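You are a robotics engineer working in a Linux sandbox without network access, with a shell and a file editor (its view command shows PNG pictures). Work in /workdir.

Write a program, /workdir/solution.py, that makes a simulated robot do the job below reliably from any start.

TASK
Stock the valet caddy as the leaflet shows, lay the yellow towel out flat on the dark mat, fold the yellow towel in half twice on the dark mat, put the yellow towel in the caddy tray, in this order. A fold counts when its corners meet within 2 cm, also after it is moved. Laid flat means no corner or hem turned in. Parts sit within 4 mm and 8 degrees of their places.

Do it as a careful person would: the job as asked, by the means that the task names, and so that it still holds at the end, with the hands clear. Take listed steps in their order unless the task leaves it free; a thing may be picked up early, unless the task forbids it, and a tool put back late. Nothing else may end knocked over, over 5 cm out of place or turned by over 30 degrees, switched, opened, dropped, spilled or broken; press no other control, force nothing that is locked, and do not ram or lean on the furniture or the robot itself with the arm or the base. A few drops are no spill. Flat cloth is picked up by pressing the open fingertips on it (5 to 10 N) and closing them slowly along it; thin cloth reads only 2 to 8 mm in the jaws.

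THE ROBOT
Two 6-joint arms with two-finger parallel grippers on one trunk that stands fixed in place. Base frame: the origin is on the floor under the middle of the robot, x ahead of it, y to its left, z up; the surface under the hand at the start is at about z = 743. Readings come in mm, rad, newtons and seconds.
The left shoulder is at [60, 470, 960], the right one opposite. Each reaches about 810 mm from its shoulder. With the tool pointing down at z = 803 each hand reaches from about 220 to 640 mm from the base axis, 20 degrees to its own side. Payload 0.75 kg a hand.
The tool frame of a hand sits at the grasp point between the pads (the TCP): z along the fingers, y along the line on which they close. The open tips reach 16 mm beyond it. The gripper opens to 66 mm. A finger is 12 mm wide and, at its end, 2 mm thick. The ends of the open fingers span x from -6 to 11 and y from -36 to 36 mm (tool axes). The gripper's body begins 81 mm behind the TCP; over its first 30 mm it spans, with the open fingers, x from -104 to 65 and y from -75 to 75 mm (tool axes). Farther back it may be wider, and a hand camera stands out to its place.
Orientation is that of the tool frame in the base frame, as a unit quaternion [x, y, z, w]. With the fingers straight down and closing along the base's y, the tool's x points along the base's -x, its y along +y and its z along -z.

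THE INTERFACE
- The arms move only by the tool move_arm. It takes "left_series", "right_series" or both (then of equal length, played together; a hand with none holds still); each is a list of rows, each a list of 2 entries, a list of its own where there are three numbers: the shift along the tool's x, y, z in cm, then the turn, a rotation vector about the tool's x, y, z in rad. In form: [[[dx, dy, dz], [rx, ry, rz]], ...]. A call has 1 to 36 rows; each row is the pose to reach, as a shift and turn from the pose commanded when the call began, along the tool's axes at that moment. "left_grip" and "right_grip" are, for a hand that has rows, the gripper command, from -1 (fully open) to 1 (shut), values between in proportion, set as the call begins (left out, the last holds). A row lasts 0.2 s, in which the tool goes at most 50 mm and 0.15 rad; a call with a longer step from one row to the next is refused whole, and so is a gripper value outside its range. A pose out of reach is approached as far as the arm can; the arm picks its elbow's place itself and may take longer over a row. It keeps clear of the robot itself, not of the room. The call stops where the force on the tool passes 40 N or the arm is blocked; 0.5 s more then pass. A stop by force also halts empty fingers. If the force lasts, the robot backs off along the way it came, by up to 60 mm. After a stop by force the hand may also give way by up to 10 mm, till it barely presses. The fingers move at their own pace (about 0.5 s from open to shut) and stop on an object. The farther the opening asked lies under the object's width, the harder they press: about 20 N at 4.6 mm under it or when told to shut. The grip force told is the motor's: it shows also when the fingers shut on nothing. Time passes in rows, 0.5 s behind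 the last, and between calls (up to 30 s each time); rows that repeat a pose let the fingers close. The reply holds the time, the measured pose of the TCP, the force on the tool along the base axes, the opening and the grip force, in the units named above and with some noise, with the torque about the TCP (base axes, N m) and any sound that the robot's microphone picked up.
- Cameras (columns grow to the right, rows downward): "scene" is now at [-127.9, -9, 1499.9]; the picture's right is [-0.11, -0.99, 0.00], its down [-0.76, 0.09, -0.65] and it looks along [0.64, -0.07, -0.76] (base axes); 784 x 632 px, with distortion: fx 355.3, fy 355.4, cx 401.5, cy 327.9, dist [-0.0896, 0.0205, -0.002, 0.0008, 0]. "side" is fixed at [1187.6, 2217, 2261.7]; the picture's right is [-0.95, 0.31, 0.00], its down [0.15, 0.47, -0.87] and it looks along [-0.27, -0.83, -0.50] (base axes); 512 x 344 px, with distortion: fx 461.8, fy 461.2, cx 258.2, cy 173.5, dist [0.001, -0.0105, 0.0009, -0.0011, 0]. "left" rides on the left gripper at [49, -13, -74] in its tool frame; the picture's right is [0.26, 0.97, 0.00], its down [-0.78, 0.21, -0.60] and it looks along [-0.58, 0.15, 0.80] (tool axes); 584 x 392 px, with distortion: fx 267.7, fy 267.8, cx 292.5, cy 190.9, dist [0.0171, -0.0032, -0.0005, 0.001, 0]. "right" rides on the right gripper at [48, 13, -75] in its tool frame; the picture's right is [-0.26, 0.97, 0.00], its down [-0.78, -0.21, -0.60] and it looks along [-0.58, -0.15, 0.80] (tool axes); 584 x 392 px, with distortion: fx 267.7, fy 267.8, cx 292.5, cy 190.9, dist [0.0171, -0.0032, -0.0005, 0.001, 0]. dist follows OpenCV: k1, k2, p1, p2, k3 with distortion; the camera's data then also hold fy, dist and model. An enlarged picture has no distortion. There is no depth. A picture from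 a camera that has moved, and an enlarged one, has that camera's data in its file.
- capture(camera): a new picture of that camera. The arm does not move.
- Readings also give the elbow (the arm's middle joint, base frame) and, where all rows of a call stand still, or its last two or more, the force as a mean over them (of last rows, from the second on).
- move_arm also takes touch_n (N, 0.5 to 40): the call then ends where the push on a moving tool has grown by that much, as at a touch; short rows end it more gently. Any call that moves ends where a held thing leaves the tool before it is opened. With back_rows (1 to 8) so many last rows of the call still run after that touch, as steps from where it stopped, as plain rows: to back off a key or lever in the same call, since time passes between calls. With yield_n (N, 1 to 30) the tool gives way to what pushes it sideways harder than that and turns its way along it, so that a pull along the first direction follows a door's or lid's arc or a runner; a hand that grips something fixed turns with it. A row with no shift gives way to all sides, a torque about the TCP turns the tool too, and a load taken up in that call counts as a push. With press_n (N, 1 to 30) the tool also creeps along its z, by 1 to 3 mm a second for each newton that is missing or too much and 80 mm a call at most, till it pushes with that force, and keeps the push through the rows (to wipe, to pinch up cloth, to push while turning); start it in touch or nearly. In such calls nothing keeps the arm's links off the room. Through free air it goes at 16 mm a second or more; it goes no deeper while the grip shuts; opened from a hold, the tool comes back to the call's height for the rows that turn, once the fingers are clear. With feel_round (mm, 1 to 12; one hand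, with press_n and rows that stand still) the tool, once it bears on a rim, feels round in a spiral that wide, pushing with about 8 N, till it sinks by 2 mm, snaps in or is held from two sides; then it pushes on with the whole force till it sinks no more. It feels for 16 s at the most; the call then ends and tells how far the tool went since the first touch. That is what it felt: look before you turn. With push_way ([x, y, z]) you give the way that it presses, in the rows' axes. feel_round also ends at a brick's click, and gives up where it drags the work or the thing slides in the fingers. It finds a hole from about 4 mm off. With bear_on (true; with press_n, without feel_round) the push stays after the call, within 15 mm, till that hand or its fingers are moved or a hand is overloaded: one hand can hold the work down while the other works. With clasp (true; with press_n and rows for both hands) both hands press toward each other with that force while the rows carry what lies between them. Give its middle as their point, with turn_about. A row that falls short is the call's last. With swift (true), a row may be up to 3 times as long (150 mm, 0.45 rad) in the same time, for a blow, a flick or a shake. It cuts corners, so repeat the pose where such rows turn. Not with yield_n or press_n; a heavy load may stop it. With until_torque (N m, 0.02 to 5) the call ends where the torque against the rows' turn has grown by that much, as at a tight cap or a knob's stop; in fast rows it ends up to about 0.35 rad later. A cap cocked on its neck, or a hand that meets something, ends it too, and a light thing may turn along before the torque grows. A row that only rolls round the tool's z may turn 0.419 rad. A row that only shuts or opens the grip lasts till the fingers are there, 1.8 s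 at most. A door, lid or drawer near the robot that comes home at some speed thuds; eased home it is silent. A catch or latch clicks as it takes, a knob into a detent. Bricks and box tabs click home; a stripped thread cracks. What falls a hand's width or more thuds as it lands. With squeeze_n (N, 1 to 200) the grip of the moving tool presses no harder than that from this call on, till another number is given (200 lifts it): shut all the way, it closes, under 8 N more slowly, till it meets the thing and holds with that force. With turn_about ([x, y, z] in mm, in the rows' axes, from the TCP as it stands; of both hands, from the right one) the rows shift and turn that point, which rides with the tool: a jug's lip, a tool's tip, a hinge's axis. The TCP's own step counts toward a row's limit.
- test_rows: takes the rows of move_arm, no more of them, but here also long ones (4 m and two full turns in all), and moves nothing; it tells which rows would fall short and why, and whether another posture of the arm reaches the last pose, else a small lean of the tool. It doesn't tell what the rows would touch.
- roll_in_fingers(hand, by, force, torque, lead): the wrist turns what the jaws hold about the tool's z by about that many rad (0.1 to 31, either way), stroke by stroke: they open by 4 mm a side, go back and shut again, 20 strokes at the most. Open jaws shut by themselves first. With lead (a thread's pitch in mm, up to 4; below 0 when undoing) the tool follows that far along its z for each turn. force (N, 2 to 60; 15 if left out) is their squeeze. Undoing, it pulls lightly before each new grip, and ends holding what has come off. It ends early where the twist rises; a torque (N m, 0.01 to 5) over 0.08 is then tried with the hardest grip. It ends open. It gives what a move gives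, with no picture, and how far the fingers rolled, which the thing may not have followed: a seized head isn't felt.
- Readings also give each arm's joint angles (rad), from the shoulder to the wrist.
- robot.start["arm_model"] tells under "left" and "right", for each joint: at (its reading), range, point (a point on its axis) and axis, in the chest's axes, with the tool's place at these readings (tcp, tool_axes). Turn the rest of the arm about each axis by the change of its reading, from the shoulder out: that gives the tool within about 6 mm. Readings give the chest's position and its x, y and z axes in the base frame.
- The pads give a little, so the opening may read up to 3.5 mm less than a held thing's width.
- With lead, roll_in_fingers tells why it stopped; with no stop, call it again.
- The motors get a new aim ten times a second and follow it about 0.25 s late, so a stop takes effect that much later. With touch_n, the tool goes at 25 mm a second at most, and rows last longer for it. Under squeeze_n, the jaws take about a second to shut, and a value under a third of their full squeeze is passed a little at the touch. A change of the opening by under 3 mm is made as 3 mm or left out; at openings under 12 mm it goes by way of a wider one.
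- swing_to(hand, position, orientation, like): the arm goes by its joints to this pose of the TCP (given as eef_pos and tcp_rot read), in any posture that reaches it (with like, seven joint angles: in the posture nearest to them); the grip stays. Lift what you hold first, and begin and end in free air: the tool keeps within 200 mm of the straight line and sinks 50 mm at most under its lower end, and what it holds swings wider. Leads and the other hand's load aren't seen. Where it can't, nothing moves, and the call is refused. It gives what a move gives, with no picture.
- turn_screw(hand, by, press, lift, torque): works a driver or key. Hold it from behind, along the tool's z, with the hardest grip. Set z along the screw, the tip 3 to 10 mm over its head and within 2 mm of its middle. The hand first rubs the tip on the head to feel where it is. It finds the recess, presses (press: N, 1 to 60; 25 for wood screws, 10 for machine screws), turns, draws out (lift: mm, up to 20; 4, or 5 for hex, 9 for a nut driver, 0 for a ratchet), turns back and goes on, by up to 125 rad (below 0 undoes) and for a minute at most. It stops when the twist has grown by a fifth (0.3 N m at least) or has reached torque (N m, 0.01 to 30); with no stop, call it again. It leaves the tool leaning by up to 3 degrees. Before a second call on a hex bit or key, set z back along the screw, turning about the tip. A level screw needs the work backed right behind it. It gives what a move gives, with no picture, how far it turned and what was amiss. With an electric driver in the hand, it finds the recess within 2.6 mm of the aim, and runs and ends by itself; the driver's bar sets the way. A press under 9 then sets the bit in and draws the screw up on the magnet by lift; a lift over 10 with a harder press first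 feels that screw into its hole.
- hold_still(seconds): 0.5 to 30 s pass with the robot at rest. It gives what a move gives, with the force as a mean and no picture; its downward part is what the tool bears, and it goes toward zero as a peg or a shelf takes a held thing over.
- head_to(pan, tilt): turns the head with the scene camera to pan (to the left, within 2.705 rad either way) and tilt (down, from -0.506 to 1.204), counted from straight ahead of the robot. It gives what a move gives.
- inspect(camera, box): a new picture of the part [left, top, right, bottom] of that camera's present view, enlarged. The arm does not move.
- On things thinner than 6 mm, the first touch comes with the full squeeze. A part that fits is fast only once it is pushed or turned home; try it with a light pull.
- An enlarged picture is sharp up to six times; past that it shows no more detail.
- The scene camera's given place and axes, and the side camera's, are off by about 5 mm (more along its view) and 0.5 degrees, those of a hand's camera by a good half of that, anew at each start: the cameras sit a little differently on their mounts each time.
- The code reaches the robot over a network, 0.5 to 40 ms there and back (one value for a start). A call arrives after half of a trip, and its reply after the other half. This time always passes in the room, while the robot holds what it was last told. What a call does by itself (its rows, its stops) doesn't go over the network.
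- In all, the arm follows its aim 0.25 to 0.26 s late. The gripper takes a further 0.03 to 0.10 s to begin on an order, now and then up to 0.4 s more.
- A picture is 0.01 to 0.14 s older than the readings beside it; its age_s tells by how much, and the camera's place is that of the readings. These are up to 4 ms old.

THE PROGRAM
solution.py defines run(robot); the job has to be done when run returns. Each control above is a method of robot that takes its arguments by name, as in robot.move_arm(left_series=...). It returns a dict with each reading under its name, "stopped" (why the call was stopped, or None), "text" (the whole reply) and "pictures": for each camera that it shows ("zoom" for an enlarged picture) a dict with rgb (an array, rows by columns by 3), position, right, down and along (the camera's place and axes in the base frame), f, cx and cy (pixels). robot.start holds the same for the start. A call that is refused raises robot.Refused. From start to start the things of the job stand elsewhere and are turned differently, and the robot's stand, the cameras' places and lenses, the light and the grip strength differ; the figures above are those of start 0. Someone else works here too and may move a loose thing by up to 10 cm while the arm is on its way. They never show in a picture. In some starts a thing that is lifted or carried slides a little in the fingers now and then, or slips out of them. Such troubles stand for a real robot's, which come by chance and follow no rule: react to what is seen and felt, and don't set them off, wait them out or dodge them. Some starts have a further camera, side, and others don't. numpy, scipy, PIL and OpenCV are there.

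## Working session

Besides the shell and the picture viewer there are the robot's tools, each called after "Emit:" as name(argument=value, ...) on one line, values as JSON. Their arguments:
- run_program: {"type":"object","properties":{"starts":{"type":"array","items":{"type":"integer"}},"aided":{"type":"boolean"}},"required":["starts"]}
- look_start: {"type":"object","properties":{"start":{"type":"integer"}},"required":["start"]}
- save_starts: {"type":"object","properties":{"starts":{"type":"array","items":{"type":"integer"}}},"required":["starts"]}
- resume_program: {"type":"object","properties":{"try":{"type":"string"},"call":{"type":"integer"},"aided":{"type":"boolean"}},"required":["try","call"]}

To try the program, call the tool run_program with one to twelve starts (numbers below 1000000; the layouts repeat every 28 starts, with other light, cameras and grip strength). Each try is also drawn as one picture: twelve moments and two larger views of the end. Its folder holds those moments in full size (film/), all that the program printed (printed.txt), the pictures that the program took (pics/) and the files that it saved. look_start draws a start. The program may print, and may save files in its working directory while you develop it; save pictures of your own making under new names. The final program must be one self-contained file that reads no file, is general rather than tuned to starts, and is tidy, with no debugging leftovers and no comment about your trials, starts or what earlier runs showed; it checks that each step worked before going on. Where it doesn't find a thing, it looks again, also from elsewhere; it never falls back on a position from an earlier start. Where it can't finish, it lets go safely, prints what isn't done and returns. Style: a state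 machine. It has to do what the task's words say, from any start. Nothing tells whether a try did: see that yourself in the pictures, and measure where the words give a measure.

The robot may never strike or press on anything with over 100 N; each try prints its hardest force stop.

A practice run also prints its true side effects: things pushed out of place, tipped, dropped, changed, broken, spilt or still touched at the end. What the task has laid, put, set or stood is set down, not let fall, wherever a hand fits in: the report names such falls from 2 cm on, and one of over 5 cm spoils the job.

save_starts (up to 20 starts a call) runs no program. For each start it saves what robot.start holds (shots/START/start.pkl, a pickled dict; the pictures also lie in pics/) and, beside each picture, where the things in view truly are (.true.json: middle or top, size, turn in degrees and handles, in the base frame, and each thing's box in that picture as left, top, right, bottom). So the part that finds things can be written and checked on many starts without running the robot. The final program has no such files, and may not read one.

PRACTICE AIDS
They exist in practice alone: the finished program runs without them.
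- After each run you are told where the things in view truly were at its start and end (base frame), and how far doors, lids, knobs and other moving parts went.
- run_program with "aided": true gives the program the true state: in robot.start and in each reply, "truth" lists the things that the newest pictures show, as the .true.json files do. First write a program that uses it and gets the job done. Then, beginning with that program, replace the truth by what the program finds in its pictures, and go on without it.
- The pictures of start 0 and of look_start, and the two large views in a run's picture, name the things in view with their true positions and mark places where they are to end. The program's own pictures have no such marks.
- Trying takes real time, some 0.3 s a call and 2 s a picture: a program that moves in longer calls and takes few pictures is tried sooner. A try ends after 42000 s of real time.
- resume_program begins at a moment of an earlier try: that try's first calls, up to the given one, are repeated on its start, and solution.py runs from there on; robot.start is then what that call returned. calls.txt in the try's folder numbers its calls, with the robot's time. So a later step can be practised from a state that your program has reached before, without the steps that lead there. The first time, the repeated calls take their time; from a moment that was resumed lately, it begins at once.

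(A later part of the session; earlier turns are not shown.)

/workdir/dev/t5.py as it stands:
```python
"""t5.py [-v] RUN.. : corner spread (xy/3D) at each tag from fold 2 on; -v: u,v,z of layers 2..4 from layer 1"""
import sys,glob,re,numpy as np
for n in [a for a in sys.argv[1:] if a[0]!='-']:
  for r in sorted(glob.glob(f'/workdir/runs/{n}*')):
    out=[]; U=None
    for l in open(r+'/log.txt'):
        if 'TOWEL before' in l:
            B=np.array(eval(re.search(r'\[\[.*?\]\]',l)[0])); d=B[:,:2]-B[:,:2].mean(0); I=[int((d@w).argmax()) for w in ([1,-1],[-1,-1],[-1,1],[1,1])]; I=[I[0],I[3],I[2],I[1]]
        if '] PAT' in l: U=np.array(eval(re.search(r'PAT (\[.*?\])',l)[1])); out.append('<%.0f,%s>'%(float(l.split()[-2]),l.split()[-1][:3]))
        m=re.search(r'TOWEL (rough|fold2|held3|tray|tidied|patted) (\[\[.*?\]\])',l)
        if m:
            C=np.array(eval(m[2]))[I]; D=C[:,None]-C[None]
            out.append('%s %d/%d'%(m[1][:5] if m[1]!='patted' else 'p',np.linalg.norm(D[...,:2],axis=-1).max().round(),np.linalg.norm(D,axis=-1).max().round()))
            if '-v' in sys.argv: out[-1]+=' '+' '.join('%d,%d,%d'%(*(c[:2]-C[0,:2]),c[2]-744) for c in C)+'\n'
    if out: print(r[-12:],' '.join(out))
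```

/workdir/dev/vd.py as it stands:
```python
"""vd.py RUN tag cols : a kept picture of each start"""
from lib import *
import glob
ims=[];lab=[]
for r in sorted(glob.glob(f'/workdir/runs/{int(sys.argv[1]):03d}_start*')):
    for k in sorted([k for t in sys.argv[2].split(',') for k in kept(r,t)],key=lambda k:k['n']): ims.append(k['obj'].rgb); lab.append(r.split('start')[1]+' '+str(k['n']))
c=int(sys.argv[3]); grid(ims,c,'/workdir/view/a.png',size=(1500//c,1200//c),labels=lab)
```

Emit:
run_program(starts=[448,450,451,455,457,460,462,463,465,466,470,471], aided=true)

```text
start 448: the program ran to its end; ended at 2490 s after 1388 calls; force stops 0; side effects: none; picture: runs/138_start448/film.png
truly, at the start (base frame, mm): valet caddy middle [484.0, -532.0, 760.0], turned 27.0 degrees; glass cleaner bottle middle [378.0, 299.0, 800.0], turned 156.0 degrees; wax bottle middle [512.0, 391.0, 800.0], turned -160.0 degrees; wheel cleaner bottle middle [388.0, 218.0, 800.0], turned -94.0 degrees; touch-up paint stick middle [352.0, 128.0, 782.0], turned 45.0 degrees; lacquer stick middle [385.0, 359.0, 782.0], turned -57.0 degrees; door seal stick middle [309.0, 306.0, 782.0], turned 166.0 degrees; lock oil stick middle [405.0, 160.0, 782.0], turned -21.0 degrees; yellow towel middle [598.0, 225.0, 760.0], its own corners [[612.0, 260.0, 741.0], [672.0, 174.0, 741.0], [700.0, 210.0, 757.0], [453.0, 243.0, 741.0]], 25% lying open; dark mat top [485.0, -110.0, 743.0], turned -90.0 degrees; caddy tray top [511.0, -585.0, 744.0], turned 27.0 degrees
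truly, at the end (base frame, mm): valet caddy middle [484.0, -532.0, 760.0], turned 27.0 degrees; glass cleaner bottle middle [364.0, -449.0, 808.0], turned 7.0 degrees; wax bottle middle [426.0, -419.0, 808.0], turned 92.0 degrees; wheel cleaner bottle middle [486.0, -388.0, 808.0], turned -47.0 degrees; touch-up paint stick middle [384.0, -505.0, 790.0], turned 41.0 degrees; lacquer stick middle [430.0, -484.0, 790.0], turned 137.0 degrees; door seal stick middle [475.0, -459.0, 790.0], turned 159.0 degrees; lock oil stick middle [520.0, -437.0, 790.0], turned 21.0 degrees; yellow towel middle [434.0, -72.0, 746.0], its own corners [[354.0, 94.0, 747.0], [311.0, -213.0, 748.0], [576.0, -243.0, 751.0], [591.0, 61.0, 744.0]], 87% lying open; dark mat top [485.0, -110.0, 743.0], turned -90.0 degrees; caddy tray top [511.0, -585.0, 744.0], turned 27.0 degrees
STRETCH: the hands would meet
DOUBLE: the towel is not where it was laid
DOUBLE: the towel is not held by a corner

start 450: the program ran to its end; ended at 2513 s after 1392 calls; force stops 1, the hardest at 40 N; side effects: none; picture: runs/138_start450/film.png
truly, at the start (base frame, mm): valet caddy middle [498.0, -536.0, 760.0], turned -1.0 degrees; glass cleaner bottle middle [447.0, 351.0, 800.0], turned -83.0 degrees; wax bottle middle [304.0, 390.0, 800.0], turned -60.0 degrees; wheel cleaner bottle middle [385.0, 222.0, 800.0], turned -67.0 degrees; touch-up paint stick middle [368.0, 289.0, 782.0], turned -71.0 degrees; lacquer stick middle [422.0, 135.0, 782.0], turned 79.0 degrees; door seal stick middle [315.0, 327.0, 782.0], turned -91.0 degrees; lock oil stick middle [297.0, 192.0, 782.0], turned -91.0 degrees; yellow towel middle [597.0, 261.0, 761.0], its own corners [[603.0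, 282.0, 745.0], [673.0, 209.0, 753.0], [617.0, 219.0, 775.0], [480.0, 362.0, 741.0]], 27% lying open; dark mat top [485.0, -110.0, 743.0], turned -90.0 degrees; caddy tray top [496.0, -595.0, 744.0], turned -1.0 degrees
truly, at the end (base frame, mm): valet caddy middle [497.0, -536.0, 760.0], turned -1.0 degrees; glass cleaner bottle middle [431.0, -407.0, 808.0], turned -180.0 degrees; wax bottle middle [500.0, -409.0, 808.0], turned -127.0 degrees; wheel cleaner bottle middle [569.0, -409.0, 808.0], turned -5.0 degrees; touch-up paint stick middle [422.0, -467.0, 790.0], turned -119.0 degrees; lacquer stick middle [474.0, -467.0, 790.0], turned 89.0 degrees; door seal stick middle [524.0, -468.0, 790.0], turned -98.0 degrees; lock oil stick middle [576.0, -470.0, 790.0], turned -68.0 degrees; yellow towel middle [451.0, -47.0, 745.0], its own corners [[598.0, 122.0, 741.0], [599.0, -175.0, 759.0], [307.0, -220.0, 747.0], [291.0, 92.0, 754.0]], 96% lying open; dark mat top [485.0, -110.0, 743.0], turned -90.0 degrees; caddy tray top [496.0, -595.0, 744.0], turned -1.0 degrees
FOLD_AGAIN: the towel's far end is not to be seen
DRAW_OUT: the fingers did not catch the towel
DRAW_OUT: the fingers did not catch the towel
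DOUBLE: the towel is not where it was laid

start 451: the program ran to its end; ended at 2220 s after 1307 calls; force stops 0; side effects: none; picture: runs/138_start451/film.png
truly, at the start (base frame, mm): valet caddy middle [388.0, -419.0, 760.0], turned -96.0 degrees; glass cleaner bottle middle [223.0, 265.0, 800.0], turned 141.0 degrees; wax bottle middle [310.0, 257.0, 800.0], turned -130.0 degrees; wheel cleaner bottle middle [218.0, 481.0, 800.0], turned -55.0 degrees; touch-up paint stick middle [288.0, 331.0, 782.0], turned -143.0 degrees; lacquer stick middle [192.0, 346.0, 782.0], turned 170.0 degrees; door seal stick middle [320.0, 520.0, 782.0], turned -83.0 degrees; lock oil stick middle [383.0, 431.0, 782.0], turned 105.0 degrees; yellow towel middle [491.0, 307.0, 760.0], its own corners [[504.0, 342.0, 741.0], [582.0, 278.0, 774.0], [580.0, 320.0, 769.0], [343.0, 269.0, 742.0]], 28% lying open; dark mat top [385.0, -10.0, 743.0], turned -90.0 degrees; caddy tray top [329.0, -413.0, 744.0], turned -96.0 degrees
truly, at the end (base frame, mm): valet caddy middle [388.0, -419.0, 760.0], turned -96.0 degrees; glass cleaner bottle middle [522.0, -364.0, 808.0], turned -34.0 degrees; wax bottle middle [515.0, -430.0, 808.0], turned 163.0 degrees; wheel cleaner bottle middle [507.0, -499.0, 808.0], turned -129.0 degrees; touch-up paint stick middle [463.0, -350.0, 790.0], turned 108.0 degrees; lacquer stick middle [458.0, -400.0, 790.0], turned 70.0 degrees; door seal stick middle [454.0, -450.0, 790.0], turned 143.0 degrees; lock oil stick middle [448.0, -501.0, 790.0], turned -18.0 degrees; yellow towel middle [389.0, 16.0, 745.0], its own corners [[532.0, -150.0, 755.0], [244.0, -110.0, 744.0], [236.0, 177.0, 749.0], [542.0, 158.0, 744.0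]], 93% lying open; dark mat top [385.0, -10.0, 743.0], turned -90.0 degrees; caddy tray top [329.0, -413.0, 744.0], turned -96.0 degrees
CHECK_TRAY: the towel does not lie folded in the tray
DRAW_OUT: the fingers did not catch the towel
DOUBLE: the towel is not held by a corner
DOUBLE: the towel is not where it was laid
TAKE_SECOND: no second corner of the towel stands out

start 455: the program ran to its end; ended at 2397 s after 1433 calls; force stops 0; side effects: none; picture: runs/138_start455/film.png
truly, at the start (base frame, mm): valet caddy middle [491.0, -479.0, 760.0], turned -83.0 degrees; glass cleaner bottle middle [484.0, 398.0, 800.0], turned 154.0 degrees; wax bottle middle [370.0, 147.0, 800.0], turned -99.0 degrees; wheel cleaner bottle middle [388.0, 262.0, 800.0], turned -90.0 degrees; touch-up paint stick middle [312.0, 276.0, 782.0], turned -94.0 degrees; lacquer stick middle [289.0, 210.0, 782.0], turned -128.0 degrees; door seal stick middle [415.0, 381.0, 782.0], turned 9.0 degrees; lock oil stick middle [308.0, 348.0, 782.0], turned 55.0 degrees; yellow towel middle [589.0, 223.0, 756.0], its own corners [[570.0, 248.0, 741.0], [676.0, 176.0, 758.0], [661.0, 144.0, 747.0], [441.0, 284.0, 741.0]], 34% lying open; dark mat top [485.0, -110.0, 743.0], turned -90.0 degrees; caddy tray top [432.0, -486.0, 744.0], turned -83.0 degrees
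truly, at the end (base frame, mm): valet caddy middle [490.0, -479.0, 760.0], turned -83.0 degrees; glass cleaner bottle middle [608.0, -396.0, 808.0], turned -7.0 degrees; wax bottle middle [616.0, -463.0, 808.0], turned -176.0 degrees; wheel cleaner bottle middle [624.0, -530.0, 808.0], turned 117.0 degrees; touch-up paint stick middle [549.0, -395.0, 790.0], turned 158.0 degrees; lacquer stick middle [554.0, -446.0, 790.0], turned -170.0 degrees; door seal stick middle [561.0, -495.0, 790.0], turned -95.0 degrees; lock oil stick middle [567.0, -547.0, 790.0], turned -36.0 degrees; yellow towel middle [478.0, -88.0, 746.0], its own corners [[329.0, -179.0, 745.0], [638.0, -136.0, 747.0], [638.0, -145.0, 744.0], [331.0, -178.0, 744.0]], 49% lying open; dark mat top [485.0, -110.0, 743.0], turned -90.0 degrees; caddy tray top [432.0, -487.0, 744.0], turned -83.0 degrees
DOUBLE: the towel is not held by a corner

start 457: the program ran to its end; ended at 2509 s after 1459 calls; force stops 0; side effects: none; picture: runs/138_start457/film.png
truly, at the start (base frame, mm): valet caddy middle [474.0, -373.0, 760.0], turned -56.0 degrees; glass cleaner bottle middle [313.0, 474.0, 800.0], turned -174.0 degrees; wax bottle middle [374.0, 313.0, 800.0], turned -97.0 degrees; wheel cleaner bottle middle [336.0, 559.0, 800.0], turned -101.0 degrees; touch-up paint stick middle [274.0, 347.0, 782.0], turned -16.0 degrees; lacquer stick middle [297.0, 295.0, 782.0], turned -86.0 degrees; door seal stick middle [486.0, 538.0, 782.0], turned -131.0 degrees; lock oil stick middle [337.0, 399.0, 782.0], turned 142.0 degrees; yellow towel middle [581.0, 369.0, 763.0], its own corners [[580.0, 399.0, 741.0], [660.0, 349.0, 741.0], [656.0, 371.0, 770.0], [440.0, 388.0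, 743.0]], 24% lying open; dark mat top [435.0, 40.0, 743.0], turned -90.0 degrees; caddy tray top [425.0, -406.0, 744.0], turned -56.0 degrees
truly, at the end (base frame, mm): valet caddy middle [474.0, -373.0, 760.0], turned -56.0 degrees; glass cleaner bottle middle [540.0, -246.0, 808.0], turned -36.0 degrees; wax bottle middle [578.0, -302.0, 808.0], turned -173.0 degrees; wheel cleaner bottle middle [617.0, -358.0, 808.0], turned -142.0 degrees; touch-up paint stick middle [488.0, -271.0, 790.0], turned -147.0 degrees; lacquer stick middle [517.0, -314.0, 790.0], turned -118.0 degrees; door seal stick middle [544.0, -356.0, 790.0], turned 132.0 degrees; lock oil stick middle [573.0, -398.0, 790.0], turned 60.0 degrees; yellow towel middle [431.0, -407.0, 752.0], its own corners [[333.0, -388.0, 746.0], [334.0, -396.0, 764.0], [320.0, -404.0, 751.0], [340.0, -401.0, 747.0]], 24% lying open; dark mat top [435.0, 40.0, 743.0], turned -90.0 degrees; caddy tray top [425.0, -407.0, 744.0], turned -56.0 degrees
STRETCH: the hands would meet
TURN_BACK: the towel is out of reach
TURN_BACK: the towel is out of reach
TURN_BACK: the towel is out of reach

start 460: the program ran to its end; ended at 2105 s after 1309 calls; force stops 0; side effects: none; picture: runs/138_start460/film.png
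truly, at the start (base frame, mm): valet caddy middle [402.0, -473.0, 760.0], turned -39.0 degrees; glass cleaner bottle middle [254.0, 250.0, 800.0], turned -56.0 degrees; wax bottle middle [371.0, 210.0, 800.0], turned -97.0 degrees; wheel cleaner bottle middle [263.0, 426.0, 800.0], turned 154.0 degrees; touch-up paint stick middle [235.0, 361.0, 782.0], turned 161.0 degrees; lacquer stick middle [261.0, 180.0, 782.0], turned 65.0 degrees; door seal stick middle [488.0, 434.0, 782.0], turned -55.0 degrees; lock oil stick middle [323.0, 308.0, 782.0], turned 12.0 degrees; yellow towel middle [526.0, 283.0, 758.0], its own corners [[506.0, 312.0, 742.0], [609.0, 226.0, 760.0], [596.0, 243.0, 778.0], [374.0, 334.0, 741.0]], 30% lying open; dark mat top [435.0, -60.0, 743.0], turned -90.0 degrees; caddy tray top [365.0, -519.0, 744.0], turned -39.0 degrees; valet leaflet middle [771.0, -256.0, 873.0], turned -99.0 degrees
truly, at the end (base frame, mm): valet caddy middle [402.0, -473.0, 760.0], turned -39.0 degrees; glass cleaner bottle middle [428.0, -332.0, 808.0], turned -105.0 degrees; wax bottle middle [481.0, -374.0, 808.0], turned -178.0 degrees; wheel cleaner bottle middle [534.0, -416.0, 808.0], turned -150.0 degrees; touch-up paint stick middle [384.0, -372.0, 790.0], turned 136.0 degrees; lacquer stick middle [425.0, -403.0, 790.0], turned 56.0 degrees; door seal stick middle [465.0, -435.0, 790.0], turned -127.0 degrees; lock oil stick middle [505.0, -467.0, 790.0], turned -38.0 degrees; yellow towel middle [353.0, -543.0, 751.0], its own corners [[251.0, -553.0, 751.0], [250.0, -551.0, 753.0], [250.0, -561.0, 774.0], [264.0, -546.0, 745.0]], 24% lying open; dark mat top [435.0, -60.0, 743.0], turned -90.0 degrees; caddy tray top [365.0, -519.0, 744.0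], turned -39.0 degrees
DOUBLE: the towel is not where it was laid
FOLD_AGAIN: the towel's far end is not to be seen
TAKE_SECOND: a move ended early: a hand fell short

start 462: the program ran to its end; ended at 2299 s after 1330 calls; force stops 0; side effects: none; picture: runs/138_start462/film.png
truly, at the start (base frame, mm): valet caddy middle [414.0, -460.0, 760.0], turned -73.0 degrees; glass cleaner bottle middle [428.0, 404.0, 800.0], turned -103.0 degrees; wax bottle middle [344.0, 228.0, 800.0], turned 115.0 degrees; wheel cleaner bottle middle [250.0, 239.0, 800.0], turned -167.0 degrees; touch-up paint stick middle [261.0, 337.0, 782.0], turned 158.0 degrees; lacquer stick middle [334.0, 360.0, 782.0], turned -31.0 degrees; door seal stick middle [306.0, 414.0, 782.0], turned -161.0 degrees; lock oil stick middle [285.0, 473.0, 782.0], turned 140.0 degrees; yellow towel middle [582.0, 275.0, 757.0], its own corners [[589.0, 294.0, 741.0], [655.0, 225.0, 747.0], [639.0, 211.0, 776.0], [449.0, 342.0, 742.0]], 29% lying open; dark mat top [435.0, -60.0, 743.0], turned -90.0 degrees; caddy tray top [357.0, -477.0, 744.0], turned -73.0 degrees
truly, at the end (base frame, mm): valet caddy middle [413.0, -460.0, 760.0], turned -73.0 degrees; glass cleaner bottle middle [514.0, -357.0, 808.0], turned 103.0 degrees; wax bottle middle [534.0, -422.0, 808.0], turned 50.0 degrees; wheel cleaner bottle middle [553.0, -488.0, 808.0], turned -133.0 degrees; touch-up paint stick middle [456.0, -368.0, 790.0], turned 70.0 degrees; lacquer stick middle [471.0, -415.0, 790.0], turned -68.0 degrees; door seal stick middle [485.0, -465.0, 790.0], turned 160.0 degrees; lock oil stick middle [500.0, -513.0, 790.0], turned 73.0 degrees; yellow towel middle [428.0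, -27.0, 746.0], its own corners [[280.0, -190.0, 744.0], [594.0, -169.0, 744.0], [561.0, 139.0, 750.0], [304.0, 114.0, 744.0]], 88% lying open; dark mat top [435.0, -60.0, 743.0], turned -90.0 degrees; caddy tray top [356.0, -477.0, 744.0], turned -73.0 degrees
CHECK_TRAY: the towel's corners lie too far apart
DOUBLE: the towel is not where it was laid

start 463: the program ran to its end; ended at 2331 s after 1366 calls; force stops 0; side effects: none; picture: runs/138_start463/film.png
truly, at the start (base frame, mm): valet caddy middle [440.0, -464.0, 760.0], turned 68.0 degrees; glass cleaner bottle middle [493.0, 423.0, 800.0], turned -175.0 degrees; wax bottle middle [258.0, 208.0, 800.0], turned -178.0 degrees; wheel cleaner bottle middle [324.0, 286.0, 800.0], turned -118.0 degrees; touch-up paint stick middle [380.0, 418.0, 782.0], turned 24.0 degrees; lacquer stick middle [352.0, 176.0, 782.0], turned 148.0 degrees; door seal stick middle [249.0, 396.0, 782.0], turned -96.0 degrees; lock oil stick middle [246.0, 268.0, 782.0], turned 90.0 degrees; yellow towel middle [501.0, 288.0, 758.0], its own corners [[481.0, 318.0, 742.0], [577.0, 223.0, 762.0], [555.0, 215.0, 769.0], [373.0, 364.0, 741.0]], 31% lying open; dark mat top [435.0, -60.0, 743.0], turned -90.0 degrees; caddy tray top [494.0, -486.0, 744.0], turned 68.0 degrees
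truly, at the end (base frame, mm): valet caddy middle [440.0, -464.0, 760.0], turned 68.0 degrees; glass cleaner bottle middle [297.0, -480.0, 808.0], turned 107.0 degrees; wax bottle middle [323.0, -415.0, 808.0], turned -7.0 degrees; wheel cleaner bottle middle [347.0, -353.0, 808.0], turned 61.0 degrees; touch-up paint stick middle [347.0, -509.0, 790.0], turned 18.0 degrees; lacquer stick middle [368.0, -461.0, 790.0], turned -143.0 degrees; door seal stick middle [387.0, -415.0, 790.0], turned -156.0 degrees; lock oil stick middle [404.0, -367.0, 790.0], turned -155.0 degrees; yellow towel middle [434.0, -89.0, 748.0], its own corners [[586.0, -161.0, 754.0], [289.0, -153.0, 751.0], [286.0, -136.0, 748.0], [590.0, -141.0, 744.0]], 47% lying open; dark mat top [435.0, -60.0, 743.0], turned -90.0 degrees; caddy tray top [495.0, -486.0, 744.0], turned 68.0 degrees; valet leaflet middle [795.0, -275.0, 873.0], turned -92.0 degrees
HAND_OVER: the lacquer stick is not where it was
TAKE_SECOND: no second corner of the towel stands out

start 465: the program ran to its end; ended at 729 s after 359 calls; force stops 0; side effects: none; picture: runs/138_start465/film.png
truly, at the start (base frame, mm): valet caddy middle [453.0, -480.0, 760.0], turned -100.0 degrees; glass cleaner bottle middle [253.0, 433.0, 800.0], turned 38.0 degrees; wax bottle middle [250.0, 359.0, 800.0], turned 89.0 degrees; wheel cleaner bottle middle [430.0, 433.0, 800.0], turned -74.0 degrees; touch-up paint stick middle [369.0, 198.0, 782.0], turned -107.0 degrees; lacquer stick middle [274.0, 184.0, 782.0], turned 33.0 degrees; door seal stick middle [527.0, 176.0, 782.0], turned -173.0 degrees; lock oil stick middle [335.0, 396.0, 782.0], turned -161.0 degrees; yellow towel middle [501.0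, 288.0, 758.0], its own corners [[481.0, 318.0, 742.0], [577.0, 223.0, 762.0], [555.0, 215.0, 769.0], [373.0, 364.0, 741.0]], 31% lying open; dark mat top [435.0, -60.0, 743.0], turned -90.0 degrees; caddy tray top [395.0, -471.0, 744.0], turned -100.0 degrees; valet leaflet middle [759.0, -156.0, 873.0], turned -95.0 degrees
truly, at the end (base frame, mm): valet caddy middle [453.0, -480.0, 760.0], turned -100.0 degrees; glass cleaner bottle middle [283.0, 534.0, 761.0], turned -147.0 degrees; wax bottle middle [578.0, -503.0, 808.0], turned -120.0 degrees; wheel cleaner bottle middle [568.0, -569.0, 808.0], turned -176.0 degrees; touch-up paint stick middle [369.0, 198.0, 782.0], turned -107.0 degrees; lacquer stick middle [274.0, 184.0, 782.0], turned 33.0 degrees; door seal stick middle [527.0, 176.0, 782.0], turned -173.0 degrees; lock oil stick middle [335.0, 396.0, 782.0], turned -161.0 degrees; yellow towel middle [501.0, 288.0, 758.0], its own corners [[481.0, 318.0, 742.0], [577.0, 223.0, 762.0], [555.0, 215.0, 769.0], [373.0, 364.0, 741.0]], 31% lying open; dark mat top [435.0, -60.0, 743.0], turned -90.0 degrees; caddy tray top [395.0, -471.0, 744.0], turned -100.0 degrees
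HAND_OVER: a part is not in the fingers
HAND_OVER: the glass cleaner bottle is not where it was
HAND_OVER: the glass cleaner bottle is not where it was
HAND_OVER: the glass cleaner bottle is not where it was
HAND_OVER: the glass cleaner bottle is not where it was
FIND_PARTS: not all parts are to be seen
HAND_OVER: the glass cleaner bottle is not where it was
Not done: stock the caddy; lay the towel out flat; fold it twice; put it in the tray

start 466: the program ran to its end; ended at 2439 s after 1386 calls; force stops 0; side effects: none; picture: runs/138_start466/film.png
truly, at the start (base frame, mm): valet caddy middle [405.0, -509.0, 760.0], turned 16.0 degrees; glass cleaner bottle middle [340.0, 298.0, 800.0], turned -119.0 degrees; wax bottle middle [273.0, 396.0, 800.0], turned -74.0 degrees; wheel cleaner bottle middle [346.0, 190.0, 800.0], turned -106.0 degrees; touch-up paint stick middle [239.0, 298.0, 782.0], turned -157.0 degrees; lacquer stick middle [259.0, 143.0, 782.0], turned -65.0 degrees; door seal stick middle [369.0, 368.0, 782.0], turned 120.0 degrees; lock oil stick middle [288.0, 214.0, 782.0], turned -89.0 degrees; yellow towel middle [553.0, 281.0, 758.0], its own corners [[529.0, 307.0, 741.0], [634.0, 250.0, 741.0], [574.0, 187.0, 772.0], [420.0, 381.0, 741.0]], 37% lying open; dark mat top [435.0, -110.0, 743.0], turned -90.0 degrees; caddy tray top [421.0, -566.0, 744.0], turned 16.0 degrees
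truly, at the end (base frame, mm): valet caddy middle [405.0, -509.0, 760.0], turned 16.0 degrees; glass cleaner bottle middle [303.0, -407.0, 808.0], turned -160.0 degrees; wax bottle middle [368.0, -386.0, 808.0], turned -155.0 degrees; wheel cleaner bottle middle [433.0, -367.0, 808.0], turned 34.0 degrees; touch-up paint stick middle [311.0, -466.0, 790.0], turned -136.0 degrees; lacquer stick middle [361.0, -451.0, 790.0], turned -16.0 degrees; door seal stick middle [409.0, -437.0, 790.0], turned 84.0 degrees; lock oil stick middle [459.0, -423.0, 790.0], turned -58.0 degrees; yellow towel middle [444.0, -609.0, 761.0], its own corners [[399.0, -645.0, 777.0], [385.0, -679.0, 763.0], [455.0, -633.0, 745.0], [481.0, -683.0, 748.0]], 26% lying open; dark mat top [435.0, -110.0, 743.0], turned -90.0 degrees; caddy tray top [421.0, -566.0, 744.0], turned 16.0 degrees
CHECK_TRAY: the towel does not lie folded in the tray
STRETCH: the hands would meet
STRETCH: the hands would meet
CHECK_TRAY: the towel does not lie folded in the tray

start 470: the program ran to its end; ended at 2178 s after 1291 calls; force stops 0; side effects: none; picture: runs/138_start470/film.png
truly, at the start (base frame, mm): valet caddy middle [368.0, -381.0, 760.0], turned 96.0 degrees; glass cleaner bottle middle [381.0, 509.0, 800.0], turned -90.0 degrees; wax bottle middle [316.0, 302.0, 800.0], turned -78.0 degrees; wheel cleaner bottle middle [267.0, 369.0, 800.0], turned -158.0 degrees; touch-up paint stick middle [245.0, 478.0, 782.0], turned 22.0 degrees; lacquer stick middle [320.0, 549.0, 782.0], turned 67.0 degrees; door seal stick middle [235.0, 297.0, 782.0], turned -115.0 degrees; lock oil stick middle [242.0, 551.0, 782.0], turned 16.0 degrees; yellow towel middle [487.0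, 389.0, 760.0], its own corners [[457.0, 408.0, 742.0], [575.0, 330.0, 754.0], [560.0, 341.0, 775.0], [354.0, 404.0, 742.0]], 23% lying open; dark mat top [385.0, 40.0, 743.0], turned -90.0 degrees; caddy tray top [427.0, -375.0, 744.0], turned 96.0 degrees; valet leaflet middle [733.0, -43.0, 873.0], turned -95.0 degrees
truly, at the end (base frame, mm): valet caddy middle [368.0, -381.0, 760.0], turned 96.0 degrees; glass cleaner bottle middle [248.0, -462.0, 808.0], turned -155.0 degrees; wax bottle middle [241.0, -395.0, 808.0], turned 180.0 degrees; wheel cleaner bottle middle [235.0, -327.0, 808.0], turned 80.0 degrees; touch-up paint stick middle [308.0, -464.0, 790.0], turned 87.0 degrees; lacquer stick middle [303.0, -413.0, 790.0], turned -74.0 degrees; door seal stick middle [297.0, -362.0, 790.0], turned 20.0 degrees; lock oil stick middle [291.0, -313.0, 790.0], turned -145.0 degrees; yellow towel middle [441.0, -373.0, 754.0], its own corners [[519.0, -447.0, 755.0], [518.0, -422.0, 745.0], [501.0, -447.0, 751.0], [522.0, -423.0, 771.0]], 24% lying open; dark mat top [385.0, 40.0, 743.0], turned -90.0 degrees; caddy tray top [427.0, -375.0, 744.0], turned 96.0 degrees
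STRETCH: the hands would meet

start 471: the program ran to its end; ended at 2423 s after 1408 calls; force stops 0; side effects: none; picture: runs/138_start471/film.png
truly, at the start (base frame, mm): valet caddy middle [476.0, -385.0, 760.0], turned 20.0 degrees; glass cleaner bottle middle [312.0, 446.0, 800.0], turned 72.0 degrees; wax bottle middle [300.0, 304.0, 800.0], turned -87.0 degrees; wheel cleaner bottle middle [366.0, 315.0, 800.0], turned 25.0 degrees; touch-up paint stick middle [352.0, 562.0, 782.0], turned 65.0 degrees; lacquer stick middle [244.0, 291.0, 782.0], turned -81.0 degrees; door seal stick middle [389.0, 486.0, 782.0], turned -138.0 degrees; lock oil stick middle [242.0, 400.0, 782.0], turned -172.0 degrees; yellow towel middle [582.0, 408.0, 759.0], its own corners [[592.0, 422.0, 741.0], [645.0, 310.0, 758.0], [603.0, 336.0, 783.0], [484.0, 537.0, 741.0]], 33% lying open; dark mat top [435.0, 40.0, 743.0], turned -90.0 degrees; caddy tray top [496.0, -441.0, 744.0], turned 20.0 degrees
truly, at the end (base frame, mm): valet caddy middle [476.0, -385.0, 760.0], turned 20.0 degrees; glass cleaner bottle middle [368.0, -289.0, 808.0], turned -16.0 degrees; wax bottle middle [433.0, -266.0, 808.0], turned 180.0 degrees; wheel cleaner bottle middle [496.0, -243.0, 808.0], turned 92.0 degrees; touch-up paint stick middle [380.0, -347.0, 790.0], turned -14.0 degrees; lacquer stick middle [429.0, -330.0, 790.0], turned -15.0 degrees; door seal stick middle [477.0, -312.0, 790.0], turned -140.0 degrees; lock oil stick middle [525.0, -295.0, 790.0], turned -91.0 degrees; yellow towel middle [444.0, -55.0, 747.0], its own corners [[600.0, -125.0, 746.0], [593.0, -111.0, 751.0], [292.0, -133.0, 747.0], [312.0, -130.0, 764.0]], 47% lying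 open; dark mat top [435.0, 40.0, 743.0], turned -90.0 degrees; caddy tray top [496.0, -441.0, 744.0], turned 20.0 degrees
DOUBLE: the towel is not where it was laid
DOUBLE: the towel is not held by a corner
```

Emit:
resume_program(try="137_start433", call=679, aided=true)

```text
start 433: the program ran to its end; ended at 1142 s after 56 calls; force stops 0; side effects: none; picture: runs/139_start433/film.png
truly, at the start (base frame, mm): valet caddy middle [350.0, -482.0, 760.0], turned 6.0 degrees; glass cleaner bottle middle [272.0, 342.0, 800.0], turned -94.0 degrees; wax bottle middle [360.0, 210.0, 800.0], turned 155.0 degrees; wheel cleaner bottle middle [410.0, 448.0, 800.0], turned 47.0 degrees; touch-up paint stick middle [240.0, 403.0, 782.0], turned 166.0 degrees; lacquer stick middle [335.0, 344.0, 782.0], turned -30.0 degrees; door seal stick middle [299.0, 216.0, 782.0], turned 44.0 degrees; lock oil stick middle [335.0, 411.0, 782.0], turned 80.0 degrees; yellow towel middle [571.0, 299.0, 755.0], its own corners [[570.0, 306.0, 741.0], [650.0, 271.0, 741.0], [536.0, 232.0, 763.0], [431.0, 387.0, 741.0]], 31% lying open; dark mat top [435.0, -60.0, 743.0], turned -90.0 degrees; caddy tray top [356.0, -541.0, 744.0], turned 6.0 degrees
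truly, at the end (base frame, mm): valet caddy middle [350.0, -482.0, 760.0], turned 6.0 degrees; glass cleaner bottle middle [270.0, -364.0, 808.0], turned -177.0 degrees; wax bottle middle [335.0, -356.0, 808.0], turned 84.0 degrees; wheel cleaner bottle middle [403.0, -349.0, 808.0], turned 85.0 degrees; touch-up paint stick middle [266.0, -422.0, 790.0], turned 177.0 degrees; lacquer stick middle [318.0, -417.0, 790.0], turned -30.0 degrees; door seal stick middle [368.0, -411.0, 790.0], turned 66.0 degrees; lock oil stick middle [418.0, -406.0, 790.0], turned 110.0 degrees; yellow towel middle [373.0, -589.0, 763.0], its own corners [[301.0, -619.0, 753.0], [323.0, -660.0, 757.0], [371.0, -625.0, 745.0], [423.0, -687.0, 741.0]], 25% lying open; dark mat top [435.0, -60.0, 743.0], turned -90.0 degrees; caddy tray top [356.0, -541.0, 744.0], turned 6.0 degrees
CRASH ate.FIND_TOWEL
    ~~~^^^^^
  File "solution.py", line 2565, in check_tray
    raise Trouble("the towel does not lie folded in the tray")
<run_path>.Trouble: the towel does not lie folded in the tray
```

```bash
cd /workdir; python3 dev/sq.py 138; python3 dev/t5.py 138; python3 dev/t6.py 138 139; python3 dev/t3.py 138; grep "press \|scooped\|pressed" runs/139_start433/log.txt; cd dev; python3 vd.py 139 hang 5
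```

```text
448 D O 479:81 STRETCH 512:82 STRETCH !hands would meet 524:82 STRETCH 560:85 STRETCH 586:85 D !it was laid D !by a corner D O 724:95 STRETCH 757:92 STRETCH 788:88 STRETCH 821:89 STRETCH 852:92 STRETCH 886:92 S 925:94 T 978:85 STRETCH 1006:85 STRETCH 1034:84 STRETCH 1065:84 STRETCH 1097:84 S 1135:88 STRETCH 1166:91 STRETCH 1196:94 T 1234:87 STRETCH 1264:86 STRETCH 1292:86 STRETCH 1322:86 STRETCH 1354:86 STRETCH 1388:87 4126r
450 D O 462:99 F1 MATCH_ONCE F2 !to be seen D !catch the towel D !catch the towel D !it was laid D O 771:88 STRETCH 802:89 STRETCH 830:94 STRETCH 864:95 S 905:94 T 946:98 STRETCH 975:98 STRETCH 1006:96 STRETCH 1036:99 STRETCH 1069:98 S 1104:95 T 1164:91 STRETCH 1197:95 STRETCH 1228:95 S 1263:93 T 1300:98 STRETCH 1333:98 STRETCH 1364:96 STRETCH 1392:96 4325r
451 D O 490:93 STRETCH 523:97 F1 MATCH_ONCE F2 MATCH_AGAIN ST C !in the tray D D !catch the towel D !by a corner D !it was laid D !towel stands out D O 940:90 STRETCH 969:90 STRETCH 998:90 STRETCH 1030:90 STRETCH 1060:92 STRETCH 1090:92 S 1133:95 T 1171:87 STRETCH 1205:92 STRETCH 1241:94 STRETCH 1273:94 STRETCH 1307:93 4004r
455 D O 458:94 STRETCH 487:95 STRETCH 519:97 F1 MATCH_ONCE F2 MATCH_AGAIN ST C DONE D D !by a corner D O 912:93 STRETCH 944:92 STRETCH 976:92 STRETCH 1005:93 STRETCH 1035:93 S 1073:90 STRETCH 1110:91 STRETCH 1138:85 STRETCH 1169:87 STRETCH 1204:89 S 1246:94 T 1286:99 F1 MATCH_ONCE 4352r
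457 D O 474:92 STRETCH 506:97 STRETCH 540:97 F1 MATCH_ONCE F2 MATCH_AGAIN ST C DONE D D O 874:95 STRETCH 904:95 STRETCH !hands would meet 916:95 STRETCH 944:96 S 983:95 T !out of reach 1000:95 STRETCH 1036:95 S 1073:95 T !out of reach 1092:95 STRETCH 1126:95 S 1165:96 T !out of reach 1182:96 STRETCH 1214:97 STRETCH 1248:97 F1 MATCH_ONCE F2 MATCH_AGAIN ST C DONE 4448r
460 D O 467:97 F1 MATCH_ONCE F2 MATCH_AGAIN ST C DONE D D !it was laid D O 804:99 F1 MATCH_ONCE F2 !to be seen D !hand fell short D O 1087:98 F1 MATCH_ONCE F2 MATCH_AGAIN ST C DONE 4568r
462 D O 463:88 STRETCH 497:91 STRETCH 529:96 S 570:92 STRETCH 603:92 STRETCH 635:95 T 682:94 STRETCH 716:94 STRETCH 747:96 S 782:94 STRETCH 813:98 F1 MATCH_ONCE F2 MATCH_AGAIN ST C !too far apart D D !it was laid D O 1209:89 STRETCH 1239:89 STRETCH 1271:89 STRETCH 1299:87 STRETCH 1330:88 4119r
463 !where it was D O 512:97 STRETCH 544:99 F1 MATCH_ONCE F2 MATCH_AGAIN ST C DONE D D !towel stands out D O 963:91 STRETCH 993:92 STRETCH 1023:92 STRETCH 1054:93 STRETCH 1085:92 S 1123:94 STRETCH 1161:96 T 1201:91 STRETCH 1232:90 STRETCH 1258:97 F1 MATCH_ONCE 4204r
465 !in the fingers !where it was !where it was !where it was !where it was !to be seen !where it was 698r
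466 D O 466:99 F1 MATCH_ONCE F2 MATCH_AGAIN ST C !in the tray D D O 747:92 STRETCH 783:91 STRETCH 816:89 STRETCH 850:91 STRETCH 879:93 STRETCH 909:95 S 955:95 T 997:82 STRETCH !hands would meet 1009:82 STRETCH 1039:84 STRETCH 1068:80 STRETCH 1095:79 STRETCH !hands would meet 1108:79 S 1149:90 STRETCH 1181:96 T 1217:98 F1 MATCH_ONCE F2 MATCH_AGAIN ST C !in the tray 4095r
470 D O 472:81 STRETCH 504:86 STRETCH 539:91 STRETCH 573:94 S 613:90 STRETCH 648:91 STRETCH 681:93 S 720:98 T 759:88 STRETCH !hands would meet 769:88 STRETCH 796:91 STRETCH 825:92 S 862:89 STRETCH 893:80 STRETCH 924:82 STRETCH 955:82 D O 1041:97 F1 MATCH_ONCE F2 MATCH_AGAIN ST C DONE 3889r
471 D O 460:99 F1 MATCH_ONCE F2 MATCH_AGAIN ST C DONE D D !it was laid D !by a corner D O 838:87 STRETCH 870:91 STRETCH 903:91 STRETCH 936:93 S 972:94 STRETCH 1003:93 T 1053:95 STRETCH 1086:95 STRETCH 1120:97 S 1159:94 T 1198:98 STRETCH 1229:95 STRETCH 1260:96 S 1295:96 F1 MATCH_ONCE 4367r
138_start451 rough 52/53 fold2 51/52 held3 51/52 tray 139/139
138_start455 rough 20/29 fold2 9/16 held3 10/15 tray 39/39 tidie 36/52
138_start457 rough 74/74 fold2 70/70 held3 69/70 tray 33/35 tidie 24/27 rough 42/42 fold2 25/26 held3 26/27 tray 21/24 tidie 21/21
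138_start460 rough 211/211 fold2 212/212 held3 196/196 tray 188/188 tidie 186/186 rough 15/18 fold2 17/18 held3 17/18 tray 24/24 tidie 21/36
138_start462 rough 28/31 fold2 26/31 held3 25/30 tray 62/63
138_start463 rough 29/30 fold2 27/27 held3 24/25 tray 27/30 tidie 19/20
138_start466 rough 14/24 fold2 11/16 held3 11/13 tray 105/108 rough 26/29 fold2 15/18 held3 15/17 tray 96/97
138_start470 rough 35/36 fold2 35/36 held3 35/35 tray 49/50 tidie 32/38
138_start471 rough 13/18 fold2 7/12 held3 8/13 tray 3/12 tidie 8/12
138_start451 7.0 6.1 6.1 2.2 2.2 2.2      held 42,-15 47,-7 42,-29    laid 26,134 | -101,-19 -15,33 35,-40
138_start455 10.9 9.3 9.3 3.2 3.2 3.2 3.5 held 1,10 1,7 2,4           laid 62,135 | -10,-1 -23,-3 6,-23
138_start457 4.3 4.3 4.3 4.3 4.3 4.3 4.3  held 61,-14 67,-18 54,-42   laid 49,115 | 13,3 23,0 17,-26
138_start457 7.9 7.3 7.3 5.9 5.3 5.3 5.3  held -10,3 14,14 10,-3      laid 64,106 | -11,0 5,11 6,-4
138_start460 6.6 6.6 6.6 5.9 5.9 5.9      held -1,6 -2,-1 -155,-115   laid 73,115 | 3,1 -3,0 -156,-102
138_start460 9.6 7.6 7.6 5.3 5.3 5.3      held -1,16 1,13 -5,16       laid 61,121 | 13,8 22,-7 20,-6
138_start462 3.2 3.2 3.2 3.2 3.2 3.2 3.3  held 3,-9 -21,-14 -9,-15    laid 68,132 | 12,-15 0,-31 15,-60
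138_start463 6.1 5.9 5.9 5.7 5.7 5.7      held -1,1 -16,-9 7,-17      laid 83,116 | 0,-5 -8,-18 7,-29
138_start466 7.7 7.4 7.3 6.3 6.2 6.2      held -2,11 -4,9 -5,2        laid 70,134 | -71,-28 -92,52 -19,-22
138_start466 7.5 6.7 6.7 6.6 6.6 6.6      held -2,5 -5,-7 -11,-7      laid 70,133 | -81,-20 -90,35 -24,-27
138_start470 5.3 3.3 3.7 3.7 3.7 3.7      held 26,-3 14,0 30,-18      laid 53,123 | 26,-1 17,-3 36,-33
138_start471 9.9 5.5 5.5 5.3 5.3 5.3      held -3,7 3,6 1,6           laid 75,110 | 2,-2 0,0 0,-1
139_start433 7.0 6.6 7.0 5.9              held 0,7 -1,-3 2,-12        laid -49,19 | 45,36 100,-21 -23,38
138_start450 r9.2 r3.3 l0.0 l0.0 l1.3 z3,4=28,28 far(-1,8) >(25,-21) seen
138_start451 r3.2 l2.9 z3,4=13,18 far(41,-5) >(41,-16) rough 51/52 F2 42,-15 46,-7 41,-30 z10 tray 139/139 tray
138_start455 r5.1 l0.0 l1.9 z3,4=11,7 far(-7,14) >(-2,4) rough 20/29 F2 1,9 1,5 2,1 z15 tray 39/39 tidied 36/52 DONE
138_start457 r2.0 l2.6 z3,4=7,2 far(68,3) >(59,-13) rough 73/74 F2 61,-14 68,-16 56,-41 z14 tray 32/34 tidied 24/27 DONE
138_start457 r2.6 l3.0 z3,4=27,1 far(-33,20) >(-17,0) rough 42/42 F2 -11,2 12,13 8,-4 z20 tray 21/23 tidied 20/21 DONE
138_start460 r2.0 l8.2 z3,4=21,1 far(0,2) >(-1,0) rough 210/210 F2 -1,6 -3,0 -138,-156 z10 tray 187/187 tidied 186/186 DONE
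138_start460 r2.6 l4.0 z3,4=27,18 far(4,3) >(4,-2) seen
138_start460 r2.6 l2.3 z3,4=22,23 far(-4,16) >(-3,12) rough 14/17 F2 -1,15 0,12 -6,16 z7 tray 23/23 tidied 20/35 DONE
138_start462 r2.2 l2.4 z3,4=11,18 far(3,-7) >(0,-8) rough 27/31 F2 2,-8 -22,-14 -8,-11 z8 tray 62/62 apart
138_start463 r2.1 l1.9 z3,4=14,6 far(-7,4) >(-6,-2) rough 29/30 F2 -5,-1 -21,-12 6,-13 z10 tray 27/29 tidied 19/19 DONE
138_start466 r2.8 l1.9 z3,4=17,4 far(-3,4) >(-3,4) rough 14/23 F2 -2,9 -5,9 -7,9 z12 tray 105/107 tray
138_start466 r2.6 l1.8 z3,4=8,17 far(0,-2) >(-2,-2) rough 25/28 F2 -3,4 -5,-8 -11,-9 z13 tray 96/97 tray
138_start470 r3.7 l1.8 z3,4=15,13 far(9,4) >(16,-6) rough 35/36 F2 24,-3 11,-2 29,-20 z8 tray 49/49 tidied 31/37 DONE
138_start471 r2.4 l2.2 z3,4=21,12 far(-9,12) >(-7,2) rough 13/17 F2 -2,7 3,6 2,5 z12 tray 3/12 tidied 7/12 DONE
[698 1104s 24r] press [303.1,-112.6,747.6] 65.90 [-6.9,-10.0,12.7]
[698 1104s 24r]   pressed [303.1,-112.6,747.6] [-6.9,-10.0,12.7]
[700 1106s 29r] press [303.1,-112.7,747.7] 65.90 [-5.3,-6.5,9.0]
[700 1106s 29r]   pressed [303.1,-112.7,747.7] [-5.3,-6.5,9.0]
[702 1107s 32r] press [305.2,-112.2,747.6] 65.90 [-7.8,-11.3,8.2]
[704 1108s 36r] press [310.8,-110.8,746.9] 56.60 [-11.3,-9.6,8.9]
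[706 1109s 40r] press [312.4,-111.1,746.2] 45.20 [-1.6,-1.7,2.9]
[708 1110s 44r] press [316.3,-110.7,745.6] 35.50 [-6.3,-7.8,11.6]
[710 1112s 50r] press [320.3,-109.5,745.0] 25.00 [-0.8,-1.4,1.3]
[712 1113s 56r] press [324.1,-108.5,745.0] 15.60 [-7.1,-7.3,10.2]
[714 1115s 67r] press [333.1,-106.1,745.7] 7.00 [-8.8,-6.8,7.7]
[715 1116s 70r]   scooped [336.0,-114.8] [-0.2,5.3] 6.60
```

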